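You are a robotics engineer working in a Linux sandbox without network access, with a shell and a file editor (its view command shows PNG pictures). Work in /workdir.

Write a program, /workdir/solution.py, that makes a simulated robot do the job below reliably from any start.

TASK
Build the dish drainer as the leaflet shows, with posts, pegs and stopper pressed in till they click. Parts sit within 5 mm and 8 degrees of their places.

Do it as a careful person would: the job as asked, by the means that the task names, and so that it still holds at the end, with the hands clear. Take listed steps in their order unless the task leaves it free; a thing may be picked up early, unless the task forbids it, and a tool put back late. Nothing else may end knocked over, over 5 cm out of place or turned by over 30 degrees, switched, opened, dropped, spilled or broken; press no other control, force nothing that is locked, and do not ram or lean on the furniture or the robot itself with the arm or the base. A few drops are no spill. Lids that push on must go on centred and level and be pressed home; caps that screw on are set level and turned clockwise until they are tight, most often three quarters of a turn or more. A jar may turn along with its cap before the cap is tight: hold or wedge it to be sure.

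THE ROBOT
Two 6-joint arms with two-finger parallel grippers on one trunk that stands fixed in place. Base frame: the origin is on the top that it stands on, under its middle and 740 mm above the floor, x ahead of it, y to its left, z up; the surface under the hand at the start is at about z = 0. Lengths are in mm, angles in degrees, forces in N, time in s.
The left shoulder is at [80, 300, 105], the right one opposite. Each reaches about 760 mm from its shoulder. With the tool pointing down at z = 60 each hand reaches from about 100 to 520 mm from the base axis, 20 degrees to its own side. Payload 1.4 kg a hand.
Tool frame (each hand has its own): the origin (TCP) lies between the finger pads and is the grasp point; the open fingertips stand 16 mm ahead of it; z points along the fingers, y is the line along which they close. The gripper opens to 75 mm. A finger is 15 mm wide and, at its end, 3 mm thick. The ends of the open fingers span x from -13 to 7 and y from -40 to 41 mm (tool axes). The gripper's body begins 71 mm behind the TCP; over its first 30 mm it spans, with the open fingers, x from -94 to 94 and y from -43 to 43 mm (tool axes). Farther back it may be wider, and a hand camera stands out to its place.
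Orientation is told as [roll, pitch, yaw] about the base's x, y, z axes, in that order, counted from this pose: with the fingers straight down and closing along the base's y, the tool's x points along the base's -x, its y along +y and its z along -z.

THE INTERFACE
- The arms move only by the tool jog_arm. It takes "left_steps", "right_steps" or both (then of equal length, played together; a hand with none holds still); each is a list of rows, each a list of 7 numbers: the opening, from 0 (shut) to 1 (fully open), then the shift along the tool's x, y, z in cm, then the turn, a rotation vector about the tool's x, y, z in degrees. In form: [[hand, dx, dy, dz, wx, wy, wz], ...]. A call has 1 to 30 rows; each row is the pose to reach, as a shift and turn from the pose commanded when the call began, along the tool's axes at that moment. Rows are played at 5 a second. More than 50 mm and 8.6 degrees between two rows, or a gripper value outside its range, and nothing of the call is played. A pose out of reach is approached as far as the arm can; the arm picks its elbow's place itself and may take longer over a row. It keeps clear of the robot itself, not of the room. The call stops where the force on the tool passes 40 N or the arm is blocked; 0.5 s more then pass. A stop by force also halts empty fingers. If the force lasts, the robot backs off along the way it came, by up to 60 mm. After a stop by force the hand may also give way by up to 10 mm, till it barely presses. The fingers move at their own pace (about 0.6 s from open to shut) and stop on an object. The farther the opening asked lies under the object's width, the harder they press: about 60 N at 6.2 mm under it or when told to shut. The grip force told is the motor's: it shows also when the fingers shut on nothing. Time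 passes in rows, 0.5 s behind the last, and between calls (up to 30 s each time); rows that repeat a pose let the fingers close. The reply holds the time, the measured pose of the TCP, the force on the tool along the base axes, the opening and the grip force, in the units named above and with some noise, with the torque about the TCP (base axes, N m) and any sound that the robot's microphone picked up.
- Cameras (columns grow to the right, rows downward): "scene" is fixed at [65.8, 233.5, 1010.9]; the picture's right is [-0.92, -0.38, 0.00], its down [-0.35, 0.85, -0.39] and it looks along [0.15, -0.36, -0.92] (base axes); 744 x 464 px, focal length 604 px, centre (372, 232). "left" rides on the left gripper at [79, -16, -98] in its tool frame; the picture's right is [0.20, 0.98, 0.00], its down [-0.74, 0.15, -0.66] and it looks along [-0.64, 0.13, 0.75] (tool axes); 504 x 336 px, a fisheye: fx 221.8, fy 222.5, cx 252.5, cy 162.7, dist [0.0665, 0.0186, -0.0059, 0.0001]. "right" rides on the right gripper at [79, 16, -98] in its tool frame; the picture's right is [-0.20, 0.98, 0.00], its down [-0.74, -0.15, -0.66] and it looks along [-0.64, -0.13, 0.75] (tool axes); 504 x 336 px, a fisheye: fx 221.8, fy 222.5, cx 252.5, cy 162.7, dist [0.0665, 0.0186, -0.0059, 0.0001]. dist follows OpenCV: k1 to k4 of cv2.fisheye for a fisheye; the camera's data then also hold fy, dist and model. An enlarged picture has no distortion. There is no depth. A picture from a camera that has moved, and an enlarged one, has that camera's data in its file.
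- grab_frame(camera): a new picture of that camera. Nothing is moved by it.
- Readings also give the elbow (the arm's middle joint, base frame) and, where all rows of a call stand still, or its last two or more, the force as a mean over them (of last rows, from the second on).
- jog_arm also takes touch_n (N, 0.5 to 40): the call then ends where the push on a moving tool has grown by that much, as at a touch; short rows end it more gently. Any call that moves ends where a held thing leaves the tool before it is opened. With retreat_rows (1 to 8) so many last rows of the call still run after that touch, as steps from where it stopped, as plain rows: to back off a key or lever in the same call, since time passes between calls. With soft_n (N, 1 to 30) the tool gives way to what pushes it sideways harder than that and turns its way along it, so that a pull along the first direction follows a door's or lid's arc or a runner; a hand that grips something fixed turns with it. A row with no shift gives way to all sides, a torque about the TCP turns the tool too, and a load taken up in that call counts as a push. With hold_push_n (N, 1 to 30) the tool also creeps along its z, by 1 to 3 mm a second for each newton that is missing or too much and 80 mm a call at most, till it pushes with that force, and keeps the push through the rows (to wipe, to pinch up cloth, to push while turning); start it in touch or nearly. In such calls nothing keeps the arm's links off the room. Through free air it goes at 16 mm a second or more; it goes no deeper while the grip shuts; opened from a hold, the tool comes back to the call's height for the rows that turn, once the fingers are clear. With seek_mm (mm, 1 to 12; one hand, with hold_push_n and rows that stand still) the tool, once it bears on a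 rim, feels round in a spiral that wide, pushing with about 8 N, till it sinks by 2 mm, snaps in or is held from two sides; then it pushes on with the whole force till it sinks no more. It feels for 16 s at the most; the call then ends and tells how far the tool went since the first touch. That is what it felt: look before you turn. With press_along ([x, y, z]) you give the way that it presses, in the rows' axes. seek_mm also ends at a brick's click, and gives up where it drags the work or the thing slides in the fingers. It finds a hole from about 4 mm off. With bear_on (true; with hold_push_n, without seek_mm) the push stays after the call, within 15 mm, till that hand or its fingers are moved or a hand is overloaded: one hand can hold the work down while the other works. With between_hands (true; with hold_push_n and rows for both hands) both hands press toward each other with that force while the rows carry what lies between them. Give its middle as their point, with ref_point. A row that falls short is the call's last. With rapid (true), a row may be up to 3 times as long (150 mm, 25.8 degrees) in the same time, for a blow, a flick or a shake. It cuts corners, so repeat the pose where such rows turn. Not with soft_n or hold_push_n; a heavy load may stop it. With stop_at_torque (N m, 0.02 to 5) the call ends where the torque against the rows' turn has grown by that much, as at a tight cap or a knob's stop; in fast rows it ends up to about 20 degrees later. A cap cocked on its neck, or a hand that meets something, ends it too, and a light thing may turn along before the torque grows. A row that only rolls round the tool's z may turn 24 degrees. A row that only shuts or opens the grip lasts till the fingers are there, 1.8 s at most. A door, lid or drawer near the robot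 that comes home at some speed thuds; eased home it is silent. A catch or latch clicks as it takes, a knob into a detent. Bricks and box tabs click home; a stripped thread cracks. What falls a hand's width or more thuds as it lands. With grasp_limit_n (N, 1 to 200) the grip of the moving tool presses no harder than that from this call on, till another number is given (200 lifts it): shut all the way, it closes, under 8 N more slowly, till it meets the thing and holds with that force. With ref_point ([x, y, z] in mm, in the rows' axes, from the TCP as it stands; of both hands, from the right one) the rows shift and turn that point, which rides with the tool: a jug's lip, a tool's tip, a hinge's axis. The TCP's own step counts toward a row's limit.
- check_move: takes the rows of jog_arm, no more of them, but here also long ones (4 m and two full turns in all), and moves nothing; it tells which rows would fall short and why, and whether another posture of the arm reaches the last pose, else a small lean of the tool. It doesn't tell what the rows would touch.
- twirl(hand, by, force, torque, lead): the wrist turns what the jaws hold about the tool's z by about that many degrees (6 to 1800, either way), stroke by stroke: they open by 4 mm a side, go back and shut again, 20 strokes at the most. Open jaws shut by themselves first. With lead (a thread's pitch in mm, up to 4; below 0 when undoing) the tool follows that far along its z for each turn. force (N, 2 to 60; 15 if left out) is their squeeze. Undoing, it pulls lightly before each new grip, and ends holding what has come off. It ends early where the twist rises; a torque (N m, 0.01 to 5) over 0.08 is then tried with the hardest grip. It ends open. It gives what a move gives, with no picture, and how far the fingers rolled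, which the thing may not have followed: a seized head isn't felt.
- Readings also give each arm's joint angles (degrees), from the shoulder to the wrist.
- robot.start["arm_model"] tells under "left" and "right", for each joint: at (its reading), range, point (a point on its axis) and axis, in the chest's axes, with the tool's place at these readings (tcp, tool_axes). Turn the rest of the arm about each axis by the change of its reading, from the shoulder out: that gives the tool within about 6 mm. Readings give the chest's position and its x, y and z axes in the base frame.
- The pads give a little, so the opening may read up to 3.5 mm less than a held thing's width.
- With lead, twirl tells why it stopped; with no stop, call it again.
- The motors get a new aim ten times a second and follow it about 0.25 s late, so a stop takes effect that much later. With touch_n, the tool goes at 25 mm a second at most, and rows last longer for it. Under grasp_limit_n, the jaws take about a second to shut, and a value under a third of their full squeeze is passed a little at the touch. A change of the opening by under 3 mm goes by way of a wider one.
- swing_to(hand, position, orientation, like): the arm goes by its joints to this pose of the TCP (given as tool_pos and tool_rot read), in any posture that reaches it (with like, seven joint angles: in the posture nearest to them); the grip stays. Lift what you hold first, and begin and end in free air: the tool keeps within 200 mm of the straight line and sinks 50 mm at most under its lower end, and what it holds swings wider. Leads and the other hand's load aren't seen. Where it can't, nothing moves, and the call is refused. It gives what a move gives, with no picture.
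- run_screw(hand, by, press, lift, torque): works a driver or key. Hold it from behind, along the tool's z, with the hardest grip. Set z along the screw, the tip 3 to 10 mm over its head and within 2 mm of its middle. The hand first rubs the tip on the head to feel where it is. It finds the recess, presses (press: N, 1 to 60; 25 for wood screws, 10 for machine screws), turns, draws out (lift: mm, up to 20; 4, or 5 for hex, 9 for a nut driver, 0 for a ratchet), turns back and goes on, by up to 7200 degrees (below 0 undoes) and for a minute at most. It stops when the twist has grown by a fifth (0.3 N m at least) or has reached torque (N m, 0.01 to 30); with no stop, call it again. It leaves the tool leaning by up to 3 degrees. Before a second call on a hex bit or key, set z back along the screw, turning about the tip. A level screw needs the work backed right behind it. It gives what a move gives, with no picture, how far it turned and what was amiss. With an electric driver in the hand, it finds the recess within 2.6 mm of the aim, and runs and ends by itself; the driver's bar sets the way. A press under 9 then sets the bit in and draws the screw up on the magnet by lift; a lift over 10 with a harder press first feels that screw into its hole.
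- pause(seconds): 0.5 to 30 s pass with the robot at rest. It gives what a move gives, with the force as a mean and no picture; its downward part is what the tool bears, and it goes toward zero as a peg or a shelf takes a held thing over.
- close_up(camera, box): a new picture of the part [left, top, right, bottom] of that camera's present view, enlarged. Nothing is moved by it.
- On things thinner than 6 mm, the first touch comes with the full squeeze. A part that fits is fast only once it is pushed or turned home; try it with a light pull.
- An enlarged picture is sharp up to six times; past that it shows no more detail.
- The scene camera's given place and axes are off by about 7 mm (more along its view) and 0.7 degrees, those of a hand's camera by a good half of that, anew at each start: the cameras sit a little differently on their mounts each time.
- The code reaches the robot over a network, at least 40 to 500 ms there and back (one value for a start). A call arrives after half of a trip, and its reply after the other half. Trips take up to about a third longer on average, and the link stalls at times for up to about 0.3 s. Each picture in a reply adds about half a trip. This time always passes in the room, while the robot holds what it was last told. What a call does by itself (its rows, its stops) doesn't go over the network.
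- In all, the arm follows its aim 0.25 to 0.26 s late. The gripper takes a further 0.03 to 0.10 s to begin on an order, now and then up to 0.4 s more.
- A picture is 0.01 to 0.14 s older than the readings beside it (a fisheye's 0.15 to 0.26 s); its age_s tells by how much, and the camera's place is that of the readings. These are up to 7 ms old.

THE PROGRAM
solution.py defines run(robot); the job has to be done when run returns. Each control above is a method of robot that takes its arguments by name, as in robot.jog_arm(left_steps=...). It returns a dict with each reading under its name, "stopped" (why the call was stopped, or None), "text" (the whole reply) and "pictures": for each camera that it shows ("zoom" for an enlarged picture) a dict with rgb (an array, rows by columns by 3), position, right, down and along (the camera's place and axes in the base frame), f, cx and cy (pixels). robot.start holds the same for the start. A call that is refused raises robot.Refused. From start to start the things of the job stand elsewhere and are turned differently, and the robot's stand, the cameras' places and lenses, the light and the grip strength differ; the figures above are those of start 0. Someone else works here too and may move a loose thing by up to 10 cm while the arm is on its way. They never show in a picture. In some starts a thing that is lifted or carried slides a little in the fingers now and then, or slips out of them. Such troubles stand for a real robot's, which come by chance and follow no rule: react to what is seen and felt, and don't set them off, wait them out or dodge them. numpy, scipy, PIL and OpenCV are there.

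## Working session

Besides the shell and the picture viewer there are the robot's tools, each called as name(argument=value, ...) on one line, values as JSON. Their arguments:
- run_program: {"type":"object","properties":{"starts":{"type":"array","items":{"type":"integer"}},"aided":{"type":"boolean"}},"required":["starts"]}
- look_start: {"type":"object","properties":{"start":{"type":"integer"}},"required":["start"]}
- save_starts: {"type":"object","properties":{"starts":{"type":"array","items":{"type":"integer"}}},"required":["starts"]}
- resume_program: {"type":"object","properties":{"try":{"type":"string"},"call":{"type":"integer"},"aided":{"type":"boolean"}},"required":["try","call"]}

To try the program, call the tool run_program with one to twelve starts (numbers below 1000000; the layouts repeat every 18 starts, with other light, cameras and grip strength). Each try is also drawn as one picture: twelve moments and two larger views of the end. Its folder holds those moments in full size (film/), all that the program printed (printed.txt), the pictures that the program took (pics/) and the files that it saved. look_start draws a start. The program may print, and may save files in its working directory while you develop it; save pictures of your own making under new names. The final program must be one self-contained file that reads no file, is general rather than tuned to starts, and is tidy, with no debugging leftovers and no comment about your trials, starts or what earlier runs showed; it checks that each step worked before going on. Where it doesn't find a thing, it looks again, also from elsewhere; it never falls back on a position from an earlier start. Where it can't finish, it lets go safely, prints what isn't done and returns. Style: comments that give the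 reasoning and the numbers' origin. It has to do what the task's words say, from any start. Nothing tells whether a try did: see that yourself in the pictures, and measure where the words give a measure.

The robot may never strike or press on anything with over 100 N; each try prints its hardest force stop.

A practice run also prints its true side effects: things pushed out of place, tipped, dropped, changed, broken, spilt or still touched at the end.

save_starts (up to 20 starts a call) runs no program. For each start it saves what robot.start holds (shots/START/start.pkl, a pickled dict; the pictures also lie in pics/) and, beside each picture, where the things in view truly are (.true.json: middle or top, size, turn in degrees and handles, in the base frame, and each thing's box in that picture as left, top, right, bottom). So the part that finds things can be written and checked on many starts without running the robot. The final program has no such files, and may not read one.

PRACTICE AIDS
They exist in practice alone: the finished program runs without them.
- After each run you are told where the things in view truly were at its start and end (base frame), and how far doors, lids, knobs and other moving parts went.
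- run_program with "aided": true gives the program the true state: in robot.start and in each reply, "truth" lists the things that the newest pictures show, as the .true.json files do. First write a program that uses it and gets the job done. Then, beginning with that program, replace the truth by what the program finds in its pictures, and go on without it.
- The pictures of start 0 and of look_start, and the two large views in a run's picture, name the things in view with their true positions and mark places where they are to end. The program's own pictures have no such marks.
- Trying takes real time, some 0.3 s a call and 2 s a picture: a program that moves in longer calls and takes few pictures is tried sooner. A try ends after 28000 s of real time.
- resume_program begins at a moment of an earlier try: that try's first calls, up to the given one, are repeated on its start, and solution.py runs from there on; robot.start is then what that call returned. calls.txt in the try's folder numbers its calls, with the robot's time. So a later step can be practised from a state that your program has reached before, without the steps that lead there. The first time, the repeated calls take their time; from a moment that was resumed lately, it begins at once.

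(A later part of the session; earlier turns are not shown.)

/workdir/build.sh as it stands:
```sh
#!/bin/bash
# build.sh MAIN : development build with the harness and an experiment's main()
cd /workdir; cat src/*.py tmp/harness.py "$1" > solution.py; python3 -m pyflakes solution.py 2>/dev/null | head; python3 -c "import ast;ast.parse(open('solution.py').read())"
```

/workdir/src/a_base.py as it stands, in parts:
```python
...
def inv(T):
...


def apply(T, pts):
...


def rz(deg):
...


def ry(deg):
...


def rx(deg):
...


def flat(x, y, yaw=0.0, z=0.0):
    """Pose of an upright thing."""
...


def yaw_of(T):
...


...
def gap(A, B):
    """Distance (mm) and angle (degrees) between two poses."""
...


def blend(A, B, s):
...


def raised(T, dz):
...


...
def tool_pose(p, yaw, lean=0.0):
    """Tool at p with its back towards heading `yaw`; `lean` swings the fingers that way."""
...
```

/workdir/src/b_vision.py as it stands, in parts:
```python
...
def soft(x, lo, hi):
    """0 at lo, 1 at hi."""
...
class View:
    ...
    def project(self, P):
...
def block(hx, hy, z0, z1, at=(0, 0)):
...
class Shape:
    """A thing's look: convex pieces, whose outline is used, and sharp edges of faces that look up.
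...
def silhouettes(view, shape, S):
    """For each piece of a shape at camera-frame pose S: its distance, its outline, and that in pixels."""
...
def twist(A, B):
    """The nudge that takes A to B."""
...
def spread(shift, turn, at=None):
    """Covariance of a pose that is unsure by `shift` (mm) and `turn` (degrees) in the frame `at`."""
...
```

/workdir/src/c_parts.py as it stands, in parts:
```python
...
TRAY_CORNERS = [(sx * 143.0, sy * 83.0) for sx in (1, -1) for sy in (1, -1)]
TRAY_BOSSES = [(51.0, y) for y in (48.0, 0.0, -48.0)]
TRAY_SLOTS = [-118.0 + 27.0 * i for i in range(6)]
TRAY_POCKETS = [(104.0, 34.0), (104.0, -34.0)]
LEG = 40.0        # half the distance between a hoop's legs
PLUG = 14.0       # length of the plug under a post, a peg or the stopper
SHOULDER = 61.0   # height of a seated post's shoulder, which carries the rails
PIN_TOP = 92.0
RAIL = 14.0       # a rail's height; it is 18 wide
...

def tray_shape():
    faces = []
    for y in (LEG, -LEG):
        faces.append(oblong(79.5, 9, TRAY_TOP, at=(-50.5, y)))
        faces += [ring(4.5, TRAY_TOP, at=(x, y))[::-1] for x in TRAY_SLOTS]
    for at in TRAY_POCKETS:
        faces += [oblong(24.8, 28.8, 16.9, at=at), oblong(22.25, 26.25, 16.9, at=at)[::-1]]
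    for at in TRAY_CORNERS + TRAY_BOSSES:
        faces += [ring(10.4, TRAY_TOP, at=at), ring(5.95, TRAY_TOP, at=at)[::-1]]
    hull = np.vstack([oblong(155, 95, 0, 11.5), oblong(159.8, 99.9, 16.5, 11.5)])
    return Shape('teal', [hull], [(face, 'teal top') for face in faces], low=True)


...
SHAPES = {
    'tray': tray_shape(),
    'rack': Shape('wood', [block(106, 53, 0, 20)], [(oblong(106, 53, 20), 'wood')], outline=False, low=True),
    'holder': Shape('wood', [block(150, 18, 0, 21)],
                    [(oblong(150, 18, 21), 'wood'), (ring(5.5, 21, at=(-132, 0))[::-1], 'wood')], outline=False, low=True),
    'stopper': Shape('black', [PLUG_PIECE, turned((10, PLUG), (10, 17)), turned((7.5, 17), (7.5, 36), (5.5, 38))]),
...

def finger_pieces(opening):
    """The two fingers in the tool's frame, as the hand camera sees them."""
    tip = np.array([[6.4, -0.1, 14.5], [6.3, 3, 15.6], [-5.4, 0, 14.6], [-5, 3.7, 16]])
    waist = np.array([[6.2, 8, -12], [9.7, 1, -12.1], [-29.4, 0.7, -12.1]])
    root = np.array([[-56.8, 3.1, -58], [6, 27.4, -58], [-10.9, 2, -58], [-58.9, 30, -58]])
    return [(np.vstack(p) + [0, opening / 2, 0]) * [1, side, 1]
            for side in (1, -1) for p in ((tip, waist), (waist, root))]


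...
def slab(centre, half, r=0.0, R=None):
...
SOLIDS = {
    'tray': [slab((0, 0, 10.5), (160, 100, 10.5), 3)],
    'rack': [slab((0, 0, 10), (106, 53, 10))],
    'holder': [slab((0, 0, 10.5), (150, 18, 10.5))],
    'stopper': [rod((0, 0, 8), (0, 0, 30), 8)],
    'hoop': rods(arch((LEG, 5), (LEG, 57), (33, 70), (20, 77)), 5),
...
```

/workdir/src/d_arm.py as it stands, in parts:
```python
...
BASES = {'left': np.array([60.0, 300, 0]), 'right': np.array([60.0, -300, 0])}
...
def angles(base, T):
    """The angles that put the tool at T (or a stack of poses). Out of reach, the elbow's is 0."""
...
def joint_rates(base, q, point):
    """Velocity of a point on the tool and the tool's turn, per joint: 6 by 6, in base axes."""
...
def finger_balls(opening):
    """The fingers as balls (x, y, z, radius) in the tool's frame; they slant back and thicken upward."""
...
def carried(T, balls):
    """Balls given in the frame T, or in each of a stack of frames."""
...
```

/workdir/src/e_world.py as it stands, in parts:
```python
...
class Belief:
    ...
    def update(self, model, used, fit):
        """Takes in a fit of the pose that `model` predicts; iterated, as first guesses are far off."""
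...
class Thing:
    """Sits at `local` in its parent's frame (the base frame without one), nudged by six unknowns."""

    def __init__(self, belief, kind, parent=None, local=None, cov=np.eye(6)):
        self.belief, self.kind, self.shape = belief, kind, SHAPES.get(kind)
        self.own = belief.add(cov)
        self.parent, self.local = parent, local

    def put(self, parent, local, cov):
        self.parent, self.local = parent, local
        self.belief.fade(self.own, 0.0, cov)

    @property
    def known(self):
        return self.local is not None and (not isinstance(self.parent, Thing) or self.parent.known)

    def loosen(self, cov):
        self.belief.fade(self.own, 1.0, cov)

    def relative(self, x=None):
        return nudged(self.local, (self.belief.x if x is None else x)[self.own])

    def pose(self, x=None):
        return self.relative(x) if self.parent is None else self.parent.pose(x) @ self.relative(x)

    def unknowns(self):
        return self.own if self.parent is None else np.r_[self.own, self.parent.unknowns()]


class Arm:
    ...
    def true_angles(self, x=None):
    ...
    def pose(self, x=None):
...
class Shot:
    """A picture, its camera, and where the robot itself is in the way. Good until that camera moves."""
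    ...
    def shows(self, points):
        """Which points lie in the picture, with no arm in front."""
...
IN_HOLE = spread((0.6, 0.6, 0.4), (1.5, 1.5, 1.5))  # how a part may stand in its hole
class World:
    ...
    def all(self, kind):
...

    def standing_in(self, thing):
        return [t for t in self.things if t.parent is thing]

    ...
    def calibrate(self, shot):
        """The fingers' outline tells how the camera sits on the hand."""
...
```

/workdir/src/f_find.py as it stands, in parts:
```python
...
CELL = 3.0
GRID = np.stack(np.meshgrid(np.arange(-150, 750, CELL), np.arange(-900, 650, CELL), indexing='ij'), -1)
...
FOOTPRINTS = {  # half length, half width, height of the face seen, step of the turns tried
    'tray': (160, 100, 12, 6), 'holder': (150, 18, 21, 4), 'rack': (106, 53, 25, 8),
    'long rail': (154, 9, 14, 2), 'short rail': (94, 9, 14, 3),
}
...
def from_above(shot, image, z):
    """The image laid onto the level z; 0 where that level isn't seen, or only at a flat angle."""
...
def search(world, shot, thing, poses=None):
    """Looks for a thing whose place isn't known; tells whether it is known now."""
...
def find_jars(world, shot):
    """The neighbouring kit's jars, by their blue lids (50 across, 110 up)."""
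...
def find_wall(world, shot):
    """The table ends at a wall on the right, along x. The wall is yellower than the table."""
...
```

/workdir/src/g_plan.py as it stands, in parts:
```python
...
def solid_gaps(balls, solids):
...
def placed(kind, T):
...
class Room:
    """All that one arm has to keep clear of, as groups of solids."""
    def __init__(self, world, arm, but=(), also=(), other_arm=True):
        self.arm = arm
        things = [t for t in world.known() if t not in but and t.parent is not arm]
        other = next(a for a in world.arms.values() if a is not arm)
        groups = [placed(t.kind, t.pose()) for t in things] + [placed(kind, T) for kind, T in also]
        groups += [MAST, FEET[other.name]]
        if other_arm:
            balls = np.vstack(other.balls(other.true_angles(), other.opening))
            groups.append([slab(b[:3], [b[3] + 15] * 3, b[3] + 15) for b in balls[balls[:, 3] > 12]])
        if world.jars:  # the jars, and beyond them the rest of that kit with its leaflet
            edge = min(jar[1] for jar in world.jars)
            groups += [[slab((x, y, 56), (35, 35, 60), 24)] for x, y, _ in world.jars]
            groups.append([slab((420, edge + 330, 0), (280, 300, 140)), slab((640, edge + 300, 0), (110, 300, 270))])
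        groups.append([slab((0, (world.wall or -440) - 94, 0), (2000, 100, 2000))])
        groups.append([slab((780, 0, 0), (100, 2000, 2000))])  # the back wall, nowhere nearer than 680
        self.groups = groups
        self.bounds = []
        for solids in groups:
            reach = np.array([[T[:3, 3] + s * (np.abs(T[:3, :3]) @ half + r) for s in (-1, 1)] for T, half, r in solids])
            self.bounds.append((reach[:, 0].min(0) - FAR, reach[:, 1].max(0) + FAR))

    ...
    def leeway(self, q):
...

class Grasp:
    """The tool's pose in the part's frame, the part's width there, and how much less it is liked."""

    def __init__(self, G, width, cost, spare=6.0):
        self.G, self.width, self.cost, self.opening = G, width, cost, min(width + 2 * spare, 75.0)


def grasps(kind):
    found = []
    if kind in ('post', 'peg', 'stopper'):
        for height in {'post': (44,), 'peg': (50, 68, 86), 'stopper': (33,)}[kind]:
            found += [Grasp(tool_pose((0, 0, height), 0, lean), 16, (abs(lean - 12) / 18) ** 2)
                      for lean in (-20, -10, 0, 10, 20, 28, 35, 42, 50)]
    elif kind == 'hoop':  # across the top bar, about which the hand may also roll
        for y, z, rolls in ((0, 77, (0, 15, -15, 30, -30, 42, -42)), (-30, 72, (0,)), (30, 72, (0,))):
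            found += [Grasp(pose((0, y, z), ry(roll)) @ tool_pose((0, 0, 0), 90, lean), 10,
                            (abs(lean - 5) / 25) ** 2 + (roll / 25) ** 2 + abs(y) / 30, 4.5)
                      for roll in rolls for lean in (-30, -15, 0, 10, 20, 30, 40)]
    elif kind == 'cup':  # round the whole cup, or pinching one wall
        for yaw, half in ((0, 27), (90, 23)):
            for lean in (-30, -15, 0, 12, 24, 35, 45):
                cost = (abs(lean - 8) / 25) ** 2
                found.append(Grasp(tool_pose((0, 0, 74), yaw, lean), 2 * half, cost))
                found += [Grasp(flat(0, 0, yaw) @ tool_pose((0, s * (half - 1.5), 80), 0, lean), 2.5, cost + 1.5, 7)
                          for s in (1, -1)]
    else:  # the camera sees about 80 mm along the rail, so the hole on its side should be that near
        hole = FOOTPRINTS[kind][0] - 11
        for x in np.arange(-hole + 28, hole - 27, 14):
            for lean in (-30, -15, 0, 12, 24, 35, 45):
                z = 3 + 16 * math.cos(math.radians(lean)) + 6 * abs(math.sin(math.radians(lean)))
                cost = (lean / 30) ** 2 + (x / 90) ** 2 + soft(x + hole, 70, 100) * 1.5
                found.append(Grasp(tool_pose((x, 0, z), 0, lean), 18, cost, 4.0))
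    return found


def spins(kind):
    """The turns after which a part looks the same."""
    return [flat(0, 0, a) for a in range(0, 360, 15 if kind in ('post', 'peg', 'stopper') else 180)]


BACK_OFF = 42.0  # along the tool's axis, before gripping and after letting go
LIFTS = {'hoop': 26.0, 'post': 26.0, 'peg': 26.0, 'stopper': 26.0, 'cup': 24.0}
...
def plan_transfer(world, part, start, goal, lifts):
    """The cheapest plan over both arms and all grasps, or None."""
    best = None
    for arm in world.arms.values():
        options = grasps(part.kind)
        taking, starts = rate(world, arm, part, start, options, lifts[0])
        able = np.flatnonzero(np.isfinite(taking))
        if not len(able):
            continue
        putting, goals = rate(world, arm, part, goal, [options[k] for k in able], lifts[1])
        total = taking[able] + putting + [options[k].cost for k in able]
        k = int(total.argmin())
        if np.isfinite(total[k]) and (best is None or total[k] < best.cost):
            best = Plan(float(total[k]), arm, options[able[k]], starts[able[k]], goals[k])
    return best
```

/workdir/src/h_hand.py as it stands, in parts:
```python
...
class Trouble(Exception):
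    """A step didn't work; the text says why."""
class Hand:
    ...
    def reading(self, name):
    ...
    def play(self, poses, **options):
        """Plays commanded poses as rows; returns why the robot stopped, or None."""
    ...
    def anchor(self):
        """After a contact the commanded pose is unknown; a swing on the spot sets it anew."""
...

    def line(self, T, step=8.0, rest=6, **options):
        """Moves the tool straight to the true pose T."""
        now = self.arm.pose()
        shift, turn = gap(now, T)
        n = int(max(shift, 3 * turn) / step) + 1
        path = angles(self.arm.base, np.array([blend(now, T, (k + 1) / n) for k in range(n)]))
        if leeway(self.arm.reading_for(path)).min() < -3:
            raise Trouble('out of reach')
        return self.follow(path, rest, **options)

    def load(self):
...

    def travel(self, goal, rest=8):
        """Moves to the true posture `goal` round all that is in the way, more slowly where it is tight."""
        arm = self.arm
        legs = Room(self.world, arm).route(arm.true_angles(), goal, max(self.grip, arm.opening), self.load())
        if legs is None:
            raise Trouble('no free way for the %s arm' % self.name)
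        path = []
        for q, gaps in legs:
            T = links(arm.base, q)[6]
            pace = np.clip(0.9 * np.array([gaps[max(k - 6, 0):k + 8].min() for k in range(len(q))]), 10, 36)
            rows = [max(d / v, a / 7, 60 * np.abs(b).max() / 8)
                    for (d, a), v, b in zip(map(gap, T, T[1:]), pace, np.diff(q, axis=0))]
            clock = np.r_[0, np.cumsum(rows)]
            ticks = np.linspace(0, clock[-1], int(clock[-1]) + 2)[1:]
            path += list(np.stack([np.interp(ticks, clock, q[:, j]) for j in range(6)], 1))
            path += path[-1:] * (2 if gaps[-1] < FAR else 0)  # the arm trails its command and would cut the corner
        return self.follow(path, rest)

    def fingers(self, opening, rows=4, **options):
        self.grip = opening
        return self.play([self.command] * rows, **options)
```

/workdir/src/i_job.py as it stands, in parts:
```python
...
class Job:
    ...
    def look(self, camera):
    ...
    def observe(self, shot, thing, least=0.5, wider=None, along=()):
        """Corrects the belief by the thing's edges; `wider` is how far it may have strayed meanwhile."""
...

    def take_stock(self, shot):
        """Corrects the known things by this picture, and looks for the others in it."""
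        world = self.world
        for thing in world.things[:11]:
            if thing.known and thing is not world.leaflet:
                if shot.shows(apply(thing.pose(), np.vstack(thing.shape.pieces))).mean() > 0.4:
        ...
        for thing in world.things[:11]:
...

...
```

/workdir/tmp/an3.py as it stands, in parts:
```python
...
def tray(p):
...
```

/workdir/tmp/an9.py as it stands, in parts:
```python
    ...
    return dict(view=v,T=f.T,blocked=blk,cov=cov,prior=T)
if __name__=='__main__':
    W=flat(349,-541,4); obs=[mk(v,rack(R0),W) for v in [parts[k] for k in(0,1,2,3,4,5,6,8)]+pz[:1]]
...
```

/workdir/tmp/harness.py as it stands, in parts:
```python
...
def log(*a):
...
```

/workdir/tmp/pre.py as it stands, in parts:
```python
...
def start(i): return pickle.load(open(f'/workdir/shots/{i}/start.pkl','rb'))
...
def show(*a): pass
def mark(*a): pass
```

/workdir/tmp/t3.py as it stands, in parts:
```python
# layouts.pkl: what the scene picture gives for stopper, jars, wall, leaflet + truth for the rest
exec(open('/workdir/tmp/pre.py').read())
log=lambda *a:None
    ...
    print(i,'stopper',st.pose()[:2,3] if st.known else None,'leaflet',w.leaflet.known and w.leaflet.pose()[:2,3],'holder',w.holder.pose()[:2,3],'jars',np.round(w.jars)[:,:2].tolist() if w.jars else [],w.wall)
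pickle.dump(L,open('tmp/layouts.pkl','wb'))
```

```bash
cd /workdir && cat > tmp/t4.py <<'EOF'
exec(open('/workdir/tmp/pre.py').read())
import time
L=pickle.load(open('tmp/layouts.pkl','rb'))
def world_of(i):
    w=World(start(i)); l=L[i]
    for t,T in zip(w.things,l['things']):
        if T is not None: t.put(None,T,spread(1,.2))
    st=w.all('stopper')[0]
    if not st.known: st.put(None,flat(*{12:(430,235),16:(150,-265),1:(200,100),2:(150,-60),5:(100,-230),6:(150,-200)}[i]),spread(1,.2))
    w.wall=l['wall']; x0=268 if i in(3,4,5,17) else 322; w.jars=[np.array([x0+86*k,w.wall+790,105]) for k in range(3)]
    return w
SEATS=[('stopper',flat(51,0,z=7))]+[('hoop',flat(x,0,z=5)) for x in TRAY_SLOTS[::-1]]+[('post',flat(*c,z=7)) for c in TRAY_CORNERS]+[('peg',flat(51,y,z=7)) for y in (48,-48)]+[('cup',flat(*c,z=4)) for c in TRAY_POCKETS]+[('long rail',flat(0,y,z=61)) for y in (83,-83)]+[('short rail',flat(x,0,90,75)) for x in (143,-143)]
if __name__=='__main__':
  for i in map(int,sys.argv[1:]) if sys.argv[1:] else range(18):
    w=world_of(i); out=[]; t0=time.time()
    for kind,S in SEATS:
        left=[p for p in w.all(kind) if p.parent is not w.tray]
        if kind in('hoop','post','peg'): left=left[:1]
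        plans=[(plan_transfer(w,p,p.pose(),w.tray.pose()@S,(LIFTS.get(kind,24),LIFTS.get(kind,45))),p) for p in left]
        ok=[x for x in plans if x[0]]
        if ok:
            pl,p=min(ok,key=lambda x:x[0].cost); lean=math.degrees(math.acos(min(1,-pl.grasp.G[2,2])))
            out.append('%s%s%.0f/%.0f'%(kind[:2],pl.arm.name[0].upper(),lean,pl.cost))
        else: p=left[0]; out.append(kind[:2]+'-----')
        p.put(w.tray,S,IN_HOLE)
    print(i,' '.join(out),round(time.time()-t0),flush=True)
EOF
python3 tmp/t4.py
```

```text
0 stR10/3 hoR10/1 hoR10/2 hoR20/2 hoR20/2 hoR20/3 hoR18/3 poR28/1 poR28/1 poL20/0 poL20/0 peR42/3 peL35/2 cuR12/2 cuR12/2 loR35/5 loL24/2 sh----- shL24/1 9
1 stR10/3 hoR18/1 hoR10/3 hoR20/3 hoR20/3 hoR18/3 hoR18/3 poR28/1 poR35/2 poL20/0 poL20/0 peR50/4 peL35/2 cuR24/4 cuR35/4 loL45/5 loL24/2 sh----- shL24/2 8
2 stR10/3 hoR20/1 hoR20/2 hoR20/2 hoR20/3 hoR18/3 hoR18/3 poR20/1 poR20/1 poR28/1 poL28/1 peR42/3 peR42/3 cuR24/2 cuR0/4 loR30/4 loL35/2 sh----- shR12/2 7
3 stR0/3 hoR10/0 hoR10/1 hoR10/2 hoR20/2 hoR20/2 hoR30/3 poR10/0 poR10/0 poR10/0 poR20/0 peR20/0 peR20/0 cuR12/1 cu----- loR15/4 loR0/3 sh----- shR12/1 8
4 stR10/3 hoR25/1 hoR20/1 hoR20/1 hoR20/1 hoR20/1 hoR20/2 poR28/1 poR28/1 poR28/2 poR35/2 peR20/0 peR28/1 cuR12/1 cuR12/2 loR15/4 loR0/3 sh----- shR12/1 7
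5 stR10/8 hoR20/1 hoR20/2 hoR20/2 hoR20/2 hoR20/2 hoR20/2 poR10/0 poR20/0 poR20/0 poR20/1 peR28/1 peR35/2 cuR12/2 cuR0/6 loR15/3 loL35/2 sh----- shR12/1 7
6 stR0/3 hoR10/1 hoR20/2 hoR20/3 hoR30/3 hoR25/4 hoR25/4 poR20/0 poR10/0 poR20/0 poR28/1 peR20/0 peR20/1 cuR24/2 cuR12/3 loR15/6 loR15/3 sh----- shR12/1 8
7 stR20/7 hoR10/0 hoR10/2 hoR10/2 hoR20/2 hoR18/3 hoR18/3 poR10/1 poR20/1 poR20/1 poL20/0 peR28/1 peR28/1 cuR24/2 cu----- loR15/4 loL24/2 sh----- shR12/1 8
8 stR42/6 hoR20/1 hoR20/2 hoR20/2 hoR20/2 hoR18/3 hoR18/3 poR50/7 poL35/3 poL28/1 poL28/2 peL35/2 peL28/1 cuR12/2 cuR12/6 loR35/4 loL12/2 sh----- shL12/1 7
9 stR10/3 hoR20/1 hoR20/2 hoR10/1 hoR10/1 hoR20/2 hoR20/2 poR20/1 poR20/1 poR20/0 poL20/0 peR28/1 peR35/2 cuR24/3 cuR0/4 loR30/4 loL35/3 sh----- shR12/1 7
10 stR10/3 hoR18/1 hoR18/3 hoR18/3 hoR18/3 hoR18/3 hoR18/4 poR35/2 poL35/2 poL20/0 poL20/0 peL35/2 peL28/1 cuR12/2 cuR12/2 loL35/4 loL12/1 sh----- shL12/1 7
11 stR10/3 hoR10/0 hoR10/2 hoR20/2 hoR20/2 hoR30/3 hoR18/3 poR20/1 poR10/0 poR20/1 poR35/2 peR20/0 peR20/0 cuR12/2 cuR35/3 loR30/7 loR15/3 sh----- shR12/1 7
12 st----- hoR10/1 hoR10/2 hoR10/2 hoR20/3 hoR20/3 hoR18/3 poR28/1 poR28/1 poL20/0 poL20/0 peL42/3 peL28/1 cuR12/1 cuR0/3 loR24/3 loL12/2 sh----- shL12/2 8
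13 stR0/3 hoR10/0 hoR10/2 hoR20/2 hoR20/2 hoR30/3 hoR18/3 poR10/1 poR10/0 poR10/0 poR20/1 peR20/0 peR20/0 cuR45/7 cuR35/14 loR15/4 loR15/2 sh----- shR12/1 7
14 stR10/3 hoR18/1 hoR20/3 hoR18/3 hoR18/3 hoR18/4 hoR18/4 poR35/2 poR35/2 poL20/0 poL20/0 peL35/2 peL20/0 cuR0/4 cuR35/5 loL45/5 loL12/1 sh----- shL12/1 7
15 stR20/4 hoR30/1 hoR20/2 hoR20/2 hoR20/2 hoR30/3 hoR30/3 poR20/0 poR10/0 poR20/0 poR20/0 peR20/0 peR28/1 cuR12/2 cuR12/2 loR15/7 loR0/3 sh----- shR24/3 6
16 stR10/6 hoR20/1 hoR20/2 hoR20/2 hoR30/3 hoR25/4 hoR25/5 poR20/1 poR10/1 poR20/1 poR20/1 peR20/0 peR10/0 cuR12/2 cuR35/4 loR30/6 loR15/3 sh----- shR12/2 7
17 stR42/17 hoR20/1 hoR20/2 hoR20/2 hoR20/2 hoR20/2 hoR20/2 poR10/1 poR10/1 poR20/0 poL20/0 peR20/0 peR28/1 cuR12/2 cuR35/4 loR15/4 loL35/2 sh----- shR12/1 8
```

```bash
cd /workdir && python3 - <<'EOF'
def sub(f,a,b,n=1):
    s=open(f).read(); assert a in s,(f,a); open(f,'w').write(s.replace(a,b) if n==0 else s.replace(a,b,n))
# parts: seats and sunk shapes
sub('src/c_parts.py','''

def tray_shape():''','''# The leaflet's steps 2 to 8. The hoops go in from the right, so that the hand has room on its left.
SEATS = ([('stopper', flat(*TRAY_BOSSES[1], z=7))]
         + [('hoop', flat(x, 0, z=5)) for x in TRAY_SLOTS[::-1]]
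         + [('post', flat(*at, z=7)) for at in TRAY_CORNERS]
         + [('peg', flat(*at, z=7)) for at in TRAY_BOSSES[::2]]
         + [('cup', flat(*at, z=4)) for at in TRAY_POCKETS]
         + [('long rail', flat(0, y, 0, SHOULDER)) for y in (83, -83)]
         + [('short rail', flat(x, 0, 90, SHOULDER + RAIL)) for x in (143, -143)])
# How far each part goes down from where it meets its hole or pin.
DEPTH = {'stopper': PLUG, 'post': PLUG, 'peg': PLUG, 'hoop': 16.0, 'cup': 13.0,
         'long rail': PIN_TOP - SHOULDER, 'short rail': PIN_TOP - SHOULDER - RAIL}
PLUGGED = ('stopper', 'post', 'peg')


def tray_shape():''')
sub('src/c_parts.py','''

def finger_pieces(opening):''','''# What shows of a part that stands in a hole.
SHAPES.update({'sunk ' + kind: Shape(SHAPES[kind].colour,
                                     [np.maximum(p, [-np.inf, -np.inf, DEPTH[kind]]) for p in SHAPES[kind].pieces],
                                     SHAPES[kind].faces) for kind in PLUGGED + ('hoop', 'cup')})


def finger_pieces(opening):''')
sub('src/e_world.py','''        self.belief, self.kind, self.shape = belief, kind, SHAPES.get(kind)
''','''        self.belief, self.kind = belief, kind
''')
sub('src/e_world.py','''    @property
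    def known(self):''','''    @property
    def shape(self):
        return SHAPES.get('sunk ' + self.kind if isinstance(self.parent, Thing) else '', SHAPES[self.kind])

    @property
    def known(self):''')
sub('src/e_world.py','''        for arm in world.arms.values():
            if arm is self.arm:
                fingers = Shape('black', finger_pieces(arm.opening) + [block(48, 75, -100, -62, at=(-42, 0))])
                for _, _, uv in silhouettes(self.view, fingers, back @ arm.pose()):
                    cv2.fillPoly(mask, [uv], 1, shift=4)
                    cv2.polylines(mask, [uv], True, 1, int(self.view.f[0] / 60), shift=4)
            else:
                balls = carried(back, np.vstack(arm.balls(arm.true_angles(), arm.opening)))
                balls = balls[balls[:, 2] > balls[:, 3]]
                radii = self.view.f[0] * (balls[:, 3] + 4) / balls[:, 2]
                for uv, r in zip(np.clip(self.view.project(balls[:, :3]), -4000, 4000), radii):
                    cv2.circle(mask, (int(uv[0]), int(uv[1])), int(r + 1), 1, -1)
''','''        for arm in world.arms.values():
            hand, limbs = arm.balls(arm.true_angles(), arm.opening)
            if arm is self.arm:
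                fingers = Shape('black', finger_pieces(arm.opening) + [block(48, 75, -100, -62, at=(-42, 0))])
                for _, _, uv in silhouettes(self.view, fingers, back @ arm.pose()):
                    cv2.fillPoly(mask, [uv], 1, shift=4)
                    cv2.polylines(mask, [uv], True, 1, int(self.view.f[0] / 60), shift=4)
            balls = carried(back, limbs[:6] if arm is self.arm else np.vstack([hand, limbs]))
            balls = balls[balls[:, 2] > balls[:, 3]]
            far = balls[:, 2] if self.view.dist is None else np.linalg.norm(balls[:, :3], axis=1)
            radii = self.view.f[0] * (balls[:, 3] + 4) / far
            for uv, r in zip(np.clip(self.view.project(balls[:, :3]), -4000, 4000), radii):
                cv2.circle(mask, (int(uv[0]), int(uv[1])), int(r + 1), 1, -1)
''')
s=open('src/g_plan.py').read()
s=s[:s.index('class Grasp:')]+'''class Grasp:
    """The tool's pose in the part's frame, the part's width there, and how much less it is liked."""

    def __init__(self, G, width, cost, spare=6.0):
        self.G, self.width, self.cost, self.opening = G, width, cost, min(width + 2 * spare, 75.0)

    def back_off(self, kind):
        """How far back along its axis the open hand is clear of the part by more than it may be off."""
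        balls = finger_balls(self.opening)
        balls = np.vstack([balls, balls * [1, 0, 1, 1]])
        return next((d for d in range(30, 90, 6)
                     if solid_gaps(carried(self.G @ pose((0, 0, -d)), balls), SOLIDS[kind]).min() > 10), 90)


def grasps(kind):
    found = []
    if kind in PLUGGED:
        for height in {'post': (44,), 'peg': (50, 68, 86), 'stopper': (33,)}[kind]:
            found += [Grasp(tool_pose((0, 0, height), 0, lean), 16, (abs(lean - 12) / 18) ** 2)
                      for lean in (-20, -10, 0, 10, 20, 28, 35, 42, 50)]
    elif kind == 'hoop':  # across the top bar, about which the hand may also roll
        for y, z, rolls in ((0, 77, (0, 15, -15, 30, -30, 42, -42)), (-30, 72, (0,)), (30, 72, (0,))):
            found += [Grasp(pose((0, y, z), ry(roll)) @ tool_pose((0, 0, 0), 90, lean), 10,
                            (abs(lean - 5) / 25) ** 2 + (roll / 25) ** 2 + abs(y) / 30, 4.5)
                      for roll in rolls for lean in (-30, -15, 0, 10, 20, 30, 40)]
    elif kind == 'cup':  # round the whole cup, or pinching one wall
        for yaw, half in ((0, 27), (90, 23)):
            for lean in (-30, -15, 0, 12, 24, 35, 45):
                cost = (abs(lean - 8) / 25) ** 2
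                found.append(Grasp(tool_pose((0, 0, 74), yaw, lean), 2 * half, cost))
                found += [Grasp(flat(0, 0, yaw) @ tool_pose((0, s * (half - 1.5), 80), 0, lean), 2.5, cost + 1.5, 7)
                          for s in (1, -1)]
    else:  # the camera sees about 80 mm along the rail, so the hole on its side should be that near
        hole = FOOTPRINTS[kind][0] - 11
        for x in np.arange(-hole + 28, hole - 27, 14):
            for lean in (-30, -15, 0, 12, 24, 35, 45):
                z = 3.5 + 16 * math.cos(math.radians(lean)) + 6 * abs(math.sin(math.radians(lean)))
                cost = (lean / 30) ** 2 + (x / 90) ** 2 + soft(x + hole, 70, 100) * 1.5
                found.append(Grasp(tool_pose((x, 0, z), 0, lean), 18, cost, 4.0))
    return found


def spins(kind):
    """The turns after which a part looks the same."""
    return np.array([flat(0, 0, a) for a in range(0, 360, 15 if kind in PLUGGED else 180)])


def crowding(gaps, want=10.0):
    """A cost for narrow gaps; the last column is the table, which fingertips may come close to."""
    gaps = gaps + np.eye(gaps.shape[1])[-1] * 8
    return np.where(gaps.min(1) < 0, np.inf, 6 * (np.maximum(1 - gaps / want, 0) ** 2).sum(1))


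def rate(world, arm, part, T, options, lift):
    """For each grasp: the cost of handling the part at pose T, and the best of its spins."""
    turns = spins(part.kind)
    room = Room(world, arm, [part], other_arm=False)
    costs = np.full((len(options), len(turns)), np.inf)
    own = placed(part.kind, T)
    for k, grasp in enumerate(options):
        at, back = T @ turns @ grasp.G, grasp.back_off(part.kind)
        steps = [at, at @ pose((0, 0, -back / 2)), at @ pose((0, 0, -back)), raised(at, lift / 2), raised(at, lift)]
        q = angles(arm.base, np.array(steps))
        room_left = room.leeway(q).min(0)
        ok = np.flatnonzero(room_left > 4)
        if not len(ok):
            continue
        cost = 3 * soft(room_left[ok], 18, 4) ** 2 + ((q[0, ok, 4:] / [0.8, 1.6]) ** 2).sum(1)
        keep = np.argsort(cost)[:12]
        ok, cost = ok[keep], cost[keep]
        empty = q[:3, ok].reshape(-1, 6)
        itself = solid_gaps(arm.balls(empty, grasp.opening)[0].reshape(-1, 4), own).reshape(3, len(ok), -1).min((0, 2))
        gaps = np.vstack([room.gaps(empty, grasp.opening), room.gaps(q[3:, ok].reshape(-1, 6), grasp.width)])
        costs[k, ok] = np.where(itself > 1, cost + crowding(gaps.reshape(5, len(ok), -1).min(0)), np.inf)
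    return costs.min(1), turns[costs.argmin(1)]


class Plan:
    """One arm takes a part with one grasp; `spin` turns the part's frame to the grasp's."""

    def __init__(self, cost, part, arm, grasp, spin):
        self.cost, self.part, self.arm, self.grasp, self.spin = cost, part, arm, grasp, spin


def lift_of(part):
    """How far a part has to rise to be clear of its hole."""
    return 12 + (DEPTH[part.kind] if isinstance(part.parent, Thing) else 10)


def plan_transfer(world, part, goal):
    """The cheapest plan over both arms and all grasps that can leave the part at `goal`, or None."""
    best = None
    for arm in world.arms.values():
        options = grasps(part.kind)
        taking, turns = rate(world, arm, part, part.pose(), options, lift_of(part))
        able = np.flatnonzero(np.isfinite(taking))
        if not len(able):
            continue
        putting, _ = rate(world, arm, part, goal, [options[k] for k in able], DEPTH[part.kind] + 12)
        total = taking[able] + putting + [options[k].cost for k in able]
        k = int(total.argmin())
        if np.isfinite(total[k]) and (best is None or total[k] < best.cost):
            best = Plan(float(total[k]), part, arm, options[able[k]], turns[able[k]])
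    return best


def vantage(world, arm, point, seed, distance=330.0):
    """A posture from which the hand's camera has the point in plain view, with its cost; or None."""
    rng = np.random.default_rng(seed)
    n = 3000
    slant, far = np.radians(rng.uniform(0, 50, n)), distance * rng.uniform(0.75, 1.3, n)
    looks = Rotation.from_euler('ZYZ', np.c_[rng.uniform(0, 2 * np.pi, n), np.pi - slant,
                                             rng.uniform(0, 2 * np.pi, n)]).as_matrix()
    C = np.tile(np.eye(4), (n, 1, 1))
    C[:, :3, 3] = point - looks[:, :, 2] * far[:, None]
    C[:, :3, :3] = looks @ rx(-19)  # the clear part of the picture lies 19 degrees above its middle
    T = C @ inv(arm.camera.local)
    q = angles(arm.base, T)
    room = Room(world, arm, other_arm=False)
    cost = ((slant / 0.45) ** 2 + ((far / distance - 1) / 0.25) ** 2 + ((q[:, 4:] / [0.7, 2.0]) ** 2).sum(1)
            + 0.4 * np.abs(q - arm.q).max(1) + rng.uniform(0, 0.5, n))
    # At 150 mm the fingers pass over all that may stand unseen on the table.
    ok = np.flatnonzero((room.leeway(q) > 6) & (T[:, 2, 3] > 150) & (T[:, 0, 3] < 480))
    ok = ok[np.argsort(cost[ok])[:60]]
    if len(ok):
        ok = ok[room.gaps(q[ok], 75).min(1) > 28]
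    return (float(cost[ok[0]]), q[ok[0]]) if len(ok) else None


def arm_gap(a, qa, b, qb):
    """The least gap between arm a in each of its postures and arm b in any of its own."""
    A, B = (np.concatenate(arm.balls(q, 75), 1) for arm, q in ((a, qa), (b, qb)))
    A, B = A[:, A[0, :, 3] > 12], B[:, B[0, :, 3] > 12].reshape(-1, 4)
    return np.array([(np.linalg.norm(x[:, None, :3] - B[:, :3], axis=-1) - x[:, None, 3] - B[:, 3]).min() for x in A])


def parking(world, arm, other=None, postures=None):
    """A high, drawn-in posture near the present one that leaves the other arm room for its postures."""
    T = np.array([pose(arm.base, rz(heading)) @ tool_pose((r, 0, z), 0, lean)
                  for heading in range(-90, 91, 10) for r, z, lean in ((170, 220, 8), (240, 230, 18))])
    q = angles(arm.base, T)
    cost = np.abs(q - arm.q)[:, 0] + np.abs(q[:, 0] - 0.3 * arm.side)
    cost += 10 * soft(Room(world, arm, other_arm=False).gaps(q, 75).min(1), 35, 0) ** 2
    if other:
        cost += 10 * soft(arm_gap(arm, q, other, postures), 110, 0) ** 2
    return q[cost.argmin()]
'''
open('src/g_plan.py','w').write(s)
sub('src/g_plan.py','''        groups.append([slab((0, (world.wall or -440) - 94''','''        if not world.leaflet.known:  # its foot is nowhere nearer than 480
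            groups += [placed('leaflet', flat(480, y)) for y in (-400, 0, 400)]
        groups.append([slab((0, (world.wall or -440) - 94''')
sub('src/h_hand.py','''    def line(self, T, step=8.0, rest=6, **options):
        """Moves the tool straight to the true pose T."""
        now = self.arm.pose()
        shift, turn = gap(now, T)
        n = int(max(shift, 3 * turn) / step) + 1
        path = angles(self.arm.base, np.array([blend(now, T, (k + 1) / n) for k in range(n)]))
''','''    def line(self, *stops, step=8.0, rest=5, **options):
        """Moves the tool in straight lines through true poses."""
        poses = [self.arm.pose()]
        for T in stops:
            now = poses[-1]
            shift, turn = gap(now, T)
            n = int(max(shift, 3 * turn) / step) + 1
            poses += [blend(now, T, (k + 1) / n) for k in range(n)]
        path = angles(self.arm.base, np.array(poses[1:]))
''')
sub('src/h_hand.py','''    def fingers(self, opening, rows=4, **options):''','''    def push(self, force, rows=8, **options):
        """Presses straight down with that force; tells whether a click was heard."""
        down = self.command[:3, :3].T @ [0, 0, -1]
        self.play([self.command] * rows, hold_push_n=force, press_along=down.tolist(), **options)
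        self.way = np.sign(np.linalg.solve(joint_rates(self.arm.base, self.arm.q, self.arm.read[:3, 3]), -np.eye(6)[2]))
        return 'snap' in self.reply['text'] or 'click' in self.reply['text']

    def fingers(self, opening, rows=4, **options):''')
sub('src/h_hand.py','''def travel(self, goal, rest=8):''','''def travel(self, goal, rest=6):''')
s=open('src/i_job.py').read()
s=s[:s.index('    def take_stock')]+'''    def in_sight(self, shot, thing):
        return shot.shows(apply(thing.pose(), np.vstack(thing.shape.pieces))).mean()

    def take_stock(self, shot):
        """Corrects the known things by this picture, and looks for the others in it."""
        world = self.world
        for thing in world.loose():
            if thing.known and thing is not world.leaflet and self.in_sight(shot, thing) > 0.4:
                self.observe(shot, thing, along=world.standing_in(thing))
        find_jars(world, shot)
        for thing in world.loose():
            if thing.kind == 'stopper' and shot.name == 'scene':
                find_wall(world, shot)
            needs = {'leaflet': world.tray, 'stopper': world.leaflet, 'short rail': world.leaflet}.get(thing.kind)
            if not thing.known and (needs is None or needs.known):
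                search(world, shot, thing)
        show(self, shot)  # dbg

    def missing(self):
        return [t.kind for t in self.world.loose() if not t.known]

    def other(self, hand):
        return next(h for h in self.hands.values() if h is not hand)

    def go(self, hand, q):
        """Travels to a posture, with the other arm out of the way."""
        arm, other = hand.arm, self.other(hand)
        way = np.linspace(arm.true_angles(), q, 5)
        if arm_gap(other.arm, other.arm.true_angles()[None], arm, way)[0] < 70:
            other.travel(parking(self.world, other.arm, arm, way), rest=0)
        hand.travel(q)

    def view(self, point, seed=0, distance=330.0):
        """A picture of that point from whichever free hand gets the better view."""
        options = [(vantage(self.world, hand.arm, point, seed, distance), hand)
                   for hand in self.hands.values() if hand.arm.held is None]
        options = [(*found, hand) for found, hand in options if found]
        if not options:
            return None
        _, q, hand = min(options, key=lambda option: option[0])
        self.go(hand, q)
        return self.look(hand.name)

    def look_round(self, near=None):
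        """Looks from above, each time where least has been seen, till nothing is missing."""
        world = self.world
        x, y = GRID[..., 0], GRID[..., 1]
        doubt = np.ones(x.shape) if near is None else 0.03 + np.exp(-((GRID - near[:2]) ** 2).sum(-1) / 150 ** 2)
        for turn in range(16):
            if turn % 3 == 0:
                shot = self.look('scene')
                self.take_stock(shot)
                doubt *= 1 - 0.6 * from_above(shot, ~shot.blocked, 10)
            if not self.missing():
                return
            left = min([jar[1] for jar in world.jars] + [380])
            table = (x > -40) & (x < 560) & (y > (world.wall or -700) + 10) & (y < left)
            at = np.unravel_index((cv2.GaussianBlur(doubt * table, (0, 0), 60 / CELL) * table).argmax(), x.shape)
            log(' look at', GRID[at], self.missing())  # dbg
            shot = self.view(np.r_[GRID[at], 10], turn)
            doubt *= 1 - 0.5 * (np.linalg.norm(GRID - GRID[at], axis=-1) < 80)
            if shot:
                self.take_stock(shot)
                doubt *= 1 - 0.85 * from_above(shot, ~shot.blocked, 10) * (np.linalg.norm(GRID - GRID[at], axis=-1) < 260)
        if self.missing():
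            raise Trouble('not found: ' + ', '.join(self.missing()))

    def survey(self):
        world = self.world
        for name in BASES:
            world.calibrate(Shot(world, name, self.robot.start['pictures'][name]))
        first = Shot(world, 'scene', self.robot.start['pictures']['scene'])
        find_wall(world, first)
        find_jars(world, first)
        for hand in self.hands.values():  # up and back, before anything is known of what stands round the hands
            arm = hand.arm
            hand.line(raised(arm.pose(), 25), pose(arm.base) @ tool_pose((240, 0, 230), 0, 18), step=20, rest=0)
            hand.anchor()
        left = self.hands['left']
        left.travel(parking(world, left.arm), rest=0)
        self.look_round()
        # The right hand does most of the work: its errors are learnt on the tray before it goes down.
        shot = self.view(world.tray.pose()[:3, 3])
        if shot:
            self.take_stock(shot)

    # ---- handling one part

    def sight(self, hand, part):
        """Measures a part that stands in front of the hand, and what it stands in."""
        shot = self.look(hand.name)
        if isinstance(part.parent, Thing):
            part.parent.loosen(NUDGED)
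            self.observe(shot, part.parent, 0.45, STRAYED, self.world.standing_in(part.parent))
        else:
            part.loosen(NUDGED)
        fit = self.observe(shot, part, 0.45, None if isinstance(part.parent, Thing) else STRAYED)
        show(self, shot)  # dbg
        if fit is None:
            raise Trouble('the %s is not where it was' % part.kind)

    def take(self, plan):
        part, grasp, arm = plan.part, plan.grasp, plan.arm
        hand, back = self.hands[arm.name], grasp.back_off(part.kind)

        def at(short=0.0):
            return part.pose() @ plan.spin @ grasp.G @ pose((0, 0, -short))

        hand.grip = grasp.opening
        self.go(hand, angles(arm.base, at(back)))
        for _ in range(3):
            self.sight(hand, part)
            log(' pre', twist(arm.pose(), at(back)) * [1, 1, 1, 57, 57, 57])  # dbg
            shift, turn = gap(arm.pose(), at(back))
            if shift < 5 and turn < 2.5:
                break
            hand.line(at(back))
        hand.line(at(back - 6), at())
        for _ in range(2):
            off = twist(arm.pose(), at())
            log(' at', off * [1, 1, 1, 57, 57, 57], hand.reading('ft_force'))  # dbg
            if np.abs(off[:3] / [2.0, 1.2, 1.8]).max() < 1:
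                break
            hand.line(at())
        lift = lift_of(part)
        hand.fingers(0.0)
        log(' shut', hand.reading('grip_width'), hand.reading('grasp_force'), twist(arm.pose(), at()) * [1, 1, 1, 57, 57, 57])  # dbg
        held = inv(arm.pose()) @ part.pose() @ plan.spin
        held[1, 3] = inv(grasp.G)[1, 3]  # the fingers centre what they grip
        part.put(arm, held, spread((1.2, 0.5, 1.2), (1.2, 2.5, 1.2), inv(held)))
        arm.held, hand.grasp = part, grasp
        hand.line(raised(arm.pose(), lift), rest=0)

    def set_in(self, hand, parent, seat):
        arm, part = hand.arm, hand.arm.held
        kind, depth = part.kind, DEPTH[part.kind]
        early = EARLY.get(kind, 0.0)
        grasp = Grasp(inv(part.relative()), hand.grasp.width, 0.0)
        grasp.opening = hand.grasp.opening
        costs, turns = rate(self.world, arm, part, raised(parent.pose() @ seat, early), [grasp], depth + 12)
        log(' put cost', costs)  # dbg
        seat = seat @ turns[0]

        def at(height):
            return raised(parent.pose() @ seat, height) @ inv(part.relative())

        def misses():
            """For each of the part's feet or holes: where it is, seen from its seat."""
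            return apply(inv(parent.pose() @ seat) @ part.pose(), TIPS[kind]) - TIPS[kind]

        self.go(hand, angles(arm.base, at(depth + 14)))
        part.loosen(spread((0.5, 0.3, 0.5), (0.3, 1.0, 0.3), grasp.G))
        parent.loosen(NUDGED)
        for turn in range(5):
            shot = self.look(hand.name)
            self.observe(shot, part, 0.45, spread((4, 1, 4), (2, 8, 2), grasp.G))
            self.observe(shot, parent, 0.4, STRAYED)
            show(self, shot)  # dbg
            log(' tips', misses().tolist().__class__ and np.round(misses(), 1).tolist())  # dbg
            if turn and np.linalg.norm(misses()[:, :2], axis=1).max() < 1.1:
                break
            hand.line(*([at(depth + 12)] if turn else []), at(depth + 4), step=5)
        if early:
            hand.line(at(early), step=5)
        else:
            hand.line(at(depth - 3), step=4, rest=0)
            click = hand.push(20 if kind in PLUGGED else 6, seek_mm=3)
        log(' in', np.round(misses(), 1).tolist(), hand.reading('ft_force'))  # dbg
        shot = self.look(hand.name); show(self, shot)  # dbg
        hand.fingers(grasp.opening)
        part.put(parent, seat, IN_HOLE)
        arm.held = None
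        hand.anchor()
        hand.line(arm.pose() @ pose((0, 0, -grasp.back_off(kind))))
        shot = self.look(hand.name)
        parent.loosen(NUDGED)
        self.observe(shot, parent, 0.4, STRAYED)
        self.observe(shot, part, 0.4, spread(4, 4))
        show(self, shot)  # dbg
        log(' seated', twist(seat, part.relative()) * [1, 1, 1, 57, 57, 57])  # dbg

    def mount(self, kind, seat):
        world = self.world
        parts = [p for p in world.all(kind) if p.parent is not world.tray]
        if parts[0].parent is not None:  # the nearest of a row hides none of the others' room
            parts = parts[:1]
        plans = [plan_transfer(world, p, raised(world.tray.pose() @ seat, EARLY.get(kind, 0.0))) for p in parts]
        plan = min(filter(None, plans), key=lambda p: p.cost, default=None)
        if plan is None:
            raise Trouble('no way to take the ' + kind)
        log('PLAN', kind, plan.arm.name, round(plan.cost, 1), plan.grasp.G[:3, 3], plan.grasp.G[:3, 2], plan.part.pose()[:3, 3])  # dbg
        self.take(plan)
        self.set_in(self.hands[plan.arm.name], world.tray, seat)


NUDGED = spread((1.5, 1.5, 0.1), (0.05, 0.05, 0.5))
STRAYED = spread((7, 7, 2), (0.5, 0.5, 4))
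EARLY = {'long rail': 1.0, 'short rail': 4.5}
TIPS = {kind: np.zeros((1, 3)) for kind in PLUGGED}
TIPS.update({'hoop': np.array([[0, LEG, 0], [0, -LEG, 0]]), 'cup': np.array([[20, 24, 0], [-20, -24, 0]]),
             'long rail': np.array([[143, 0, 0], [-143, 0, 0]]), 'short rail': np.array([[83, 0, 0], [-83, 0, 0]])})
'''
open('src/i_job.py','w').write(s)
sub('src/e_world.py','''    def standing_in(self''','''    def loose(self):
        """The things that stand on the table by themselves, or are to be sought there."""
        return [t for t in self.things if t.parent is None]

    def standing_in(self''')
EOF
cat > tmp/m3.py <<'EOF'
def main(robot):
    job=Job(robot); job.survey(); mark(job,'surveyed')
    for t in job.world.loose(): log(t.kind,t.pose()[:3,3],yaw_of(t.pose()))
    for k,(kind,seat) in enumerate(SEATS):
        job.mount(kind,seat); mark(job,'done %d %s'%(k,kind))
EOF
./build.sh tmp/m3.py; sed -i 's/from_above(shot, ~shot.blocked, 10)/from_above(shot, ~shot.blocked, 10)/' src/i_job.py
```

```text
(no output)
```

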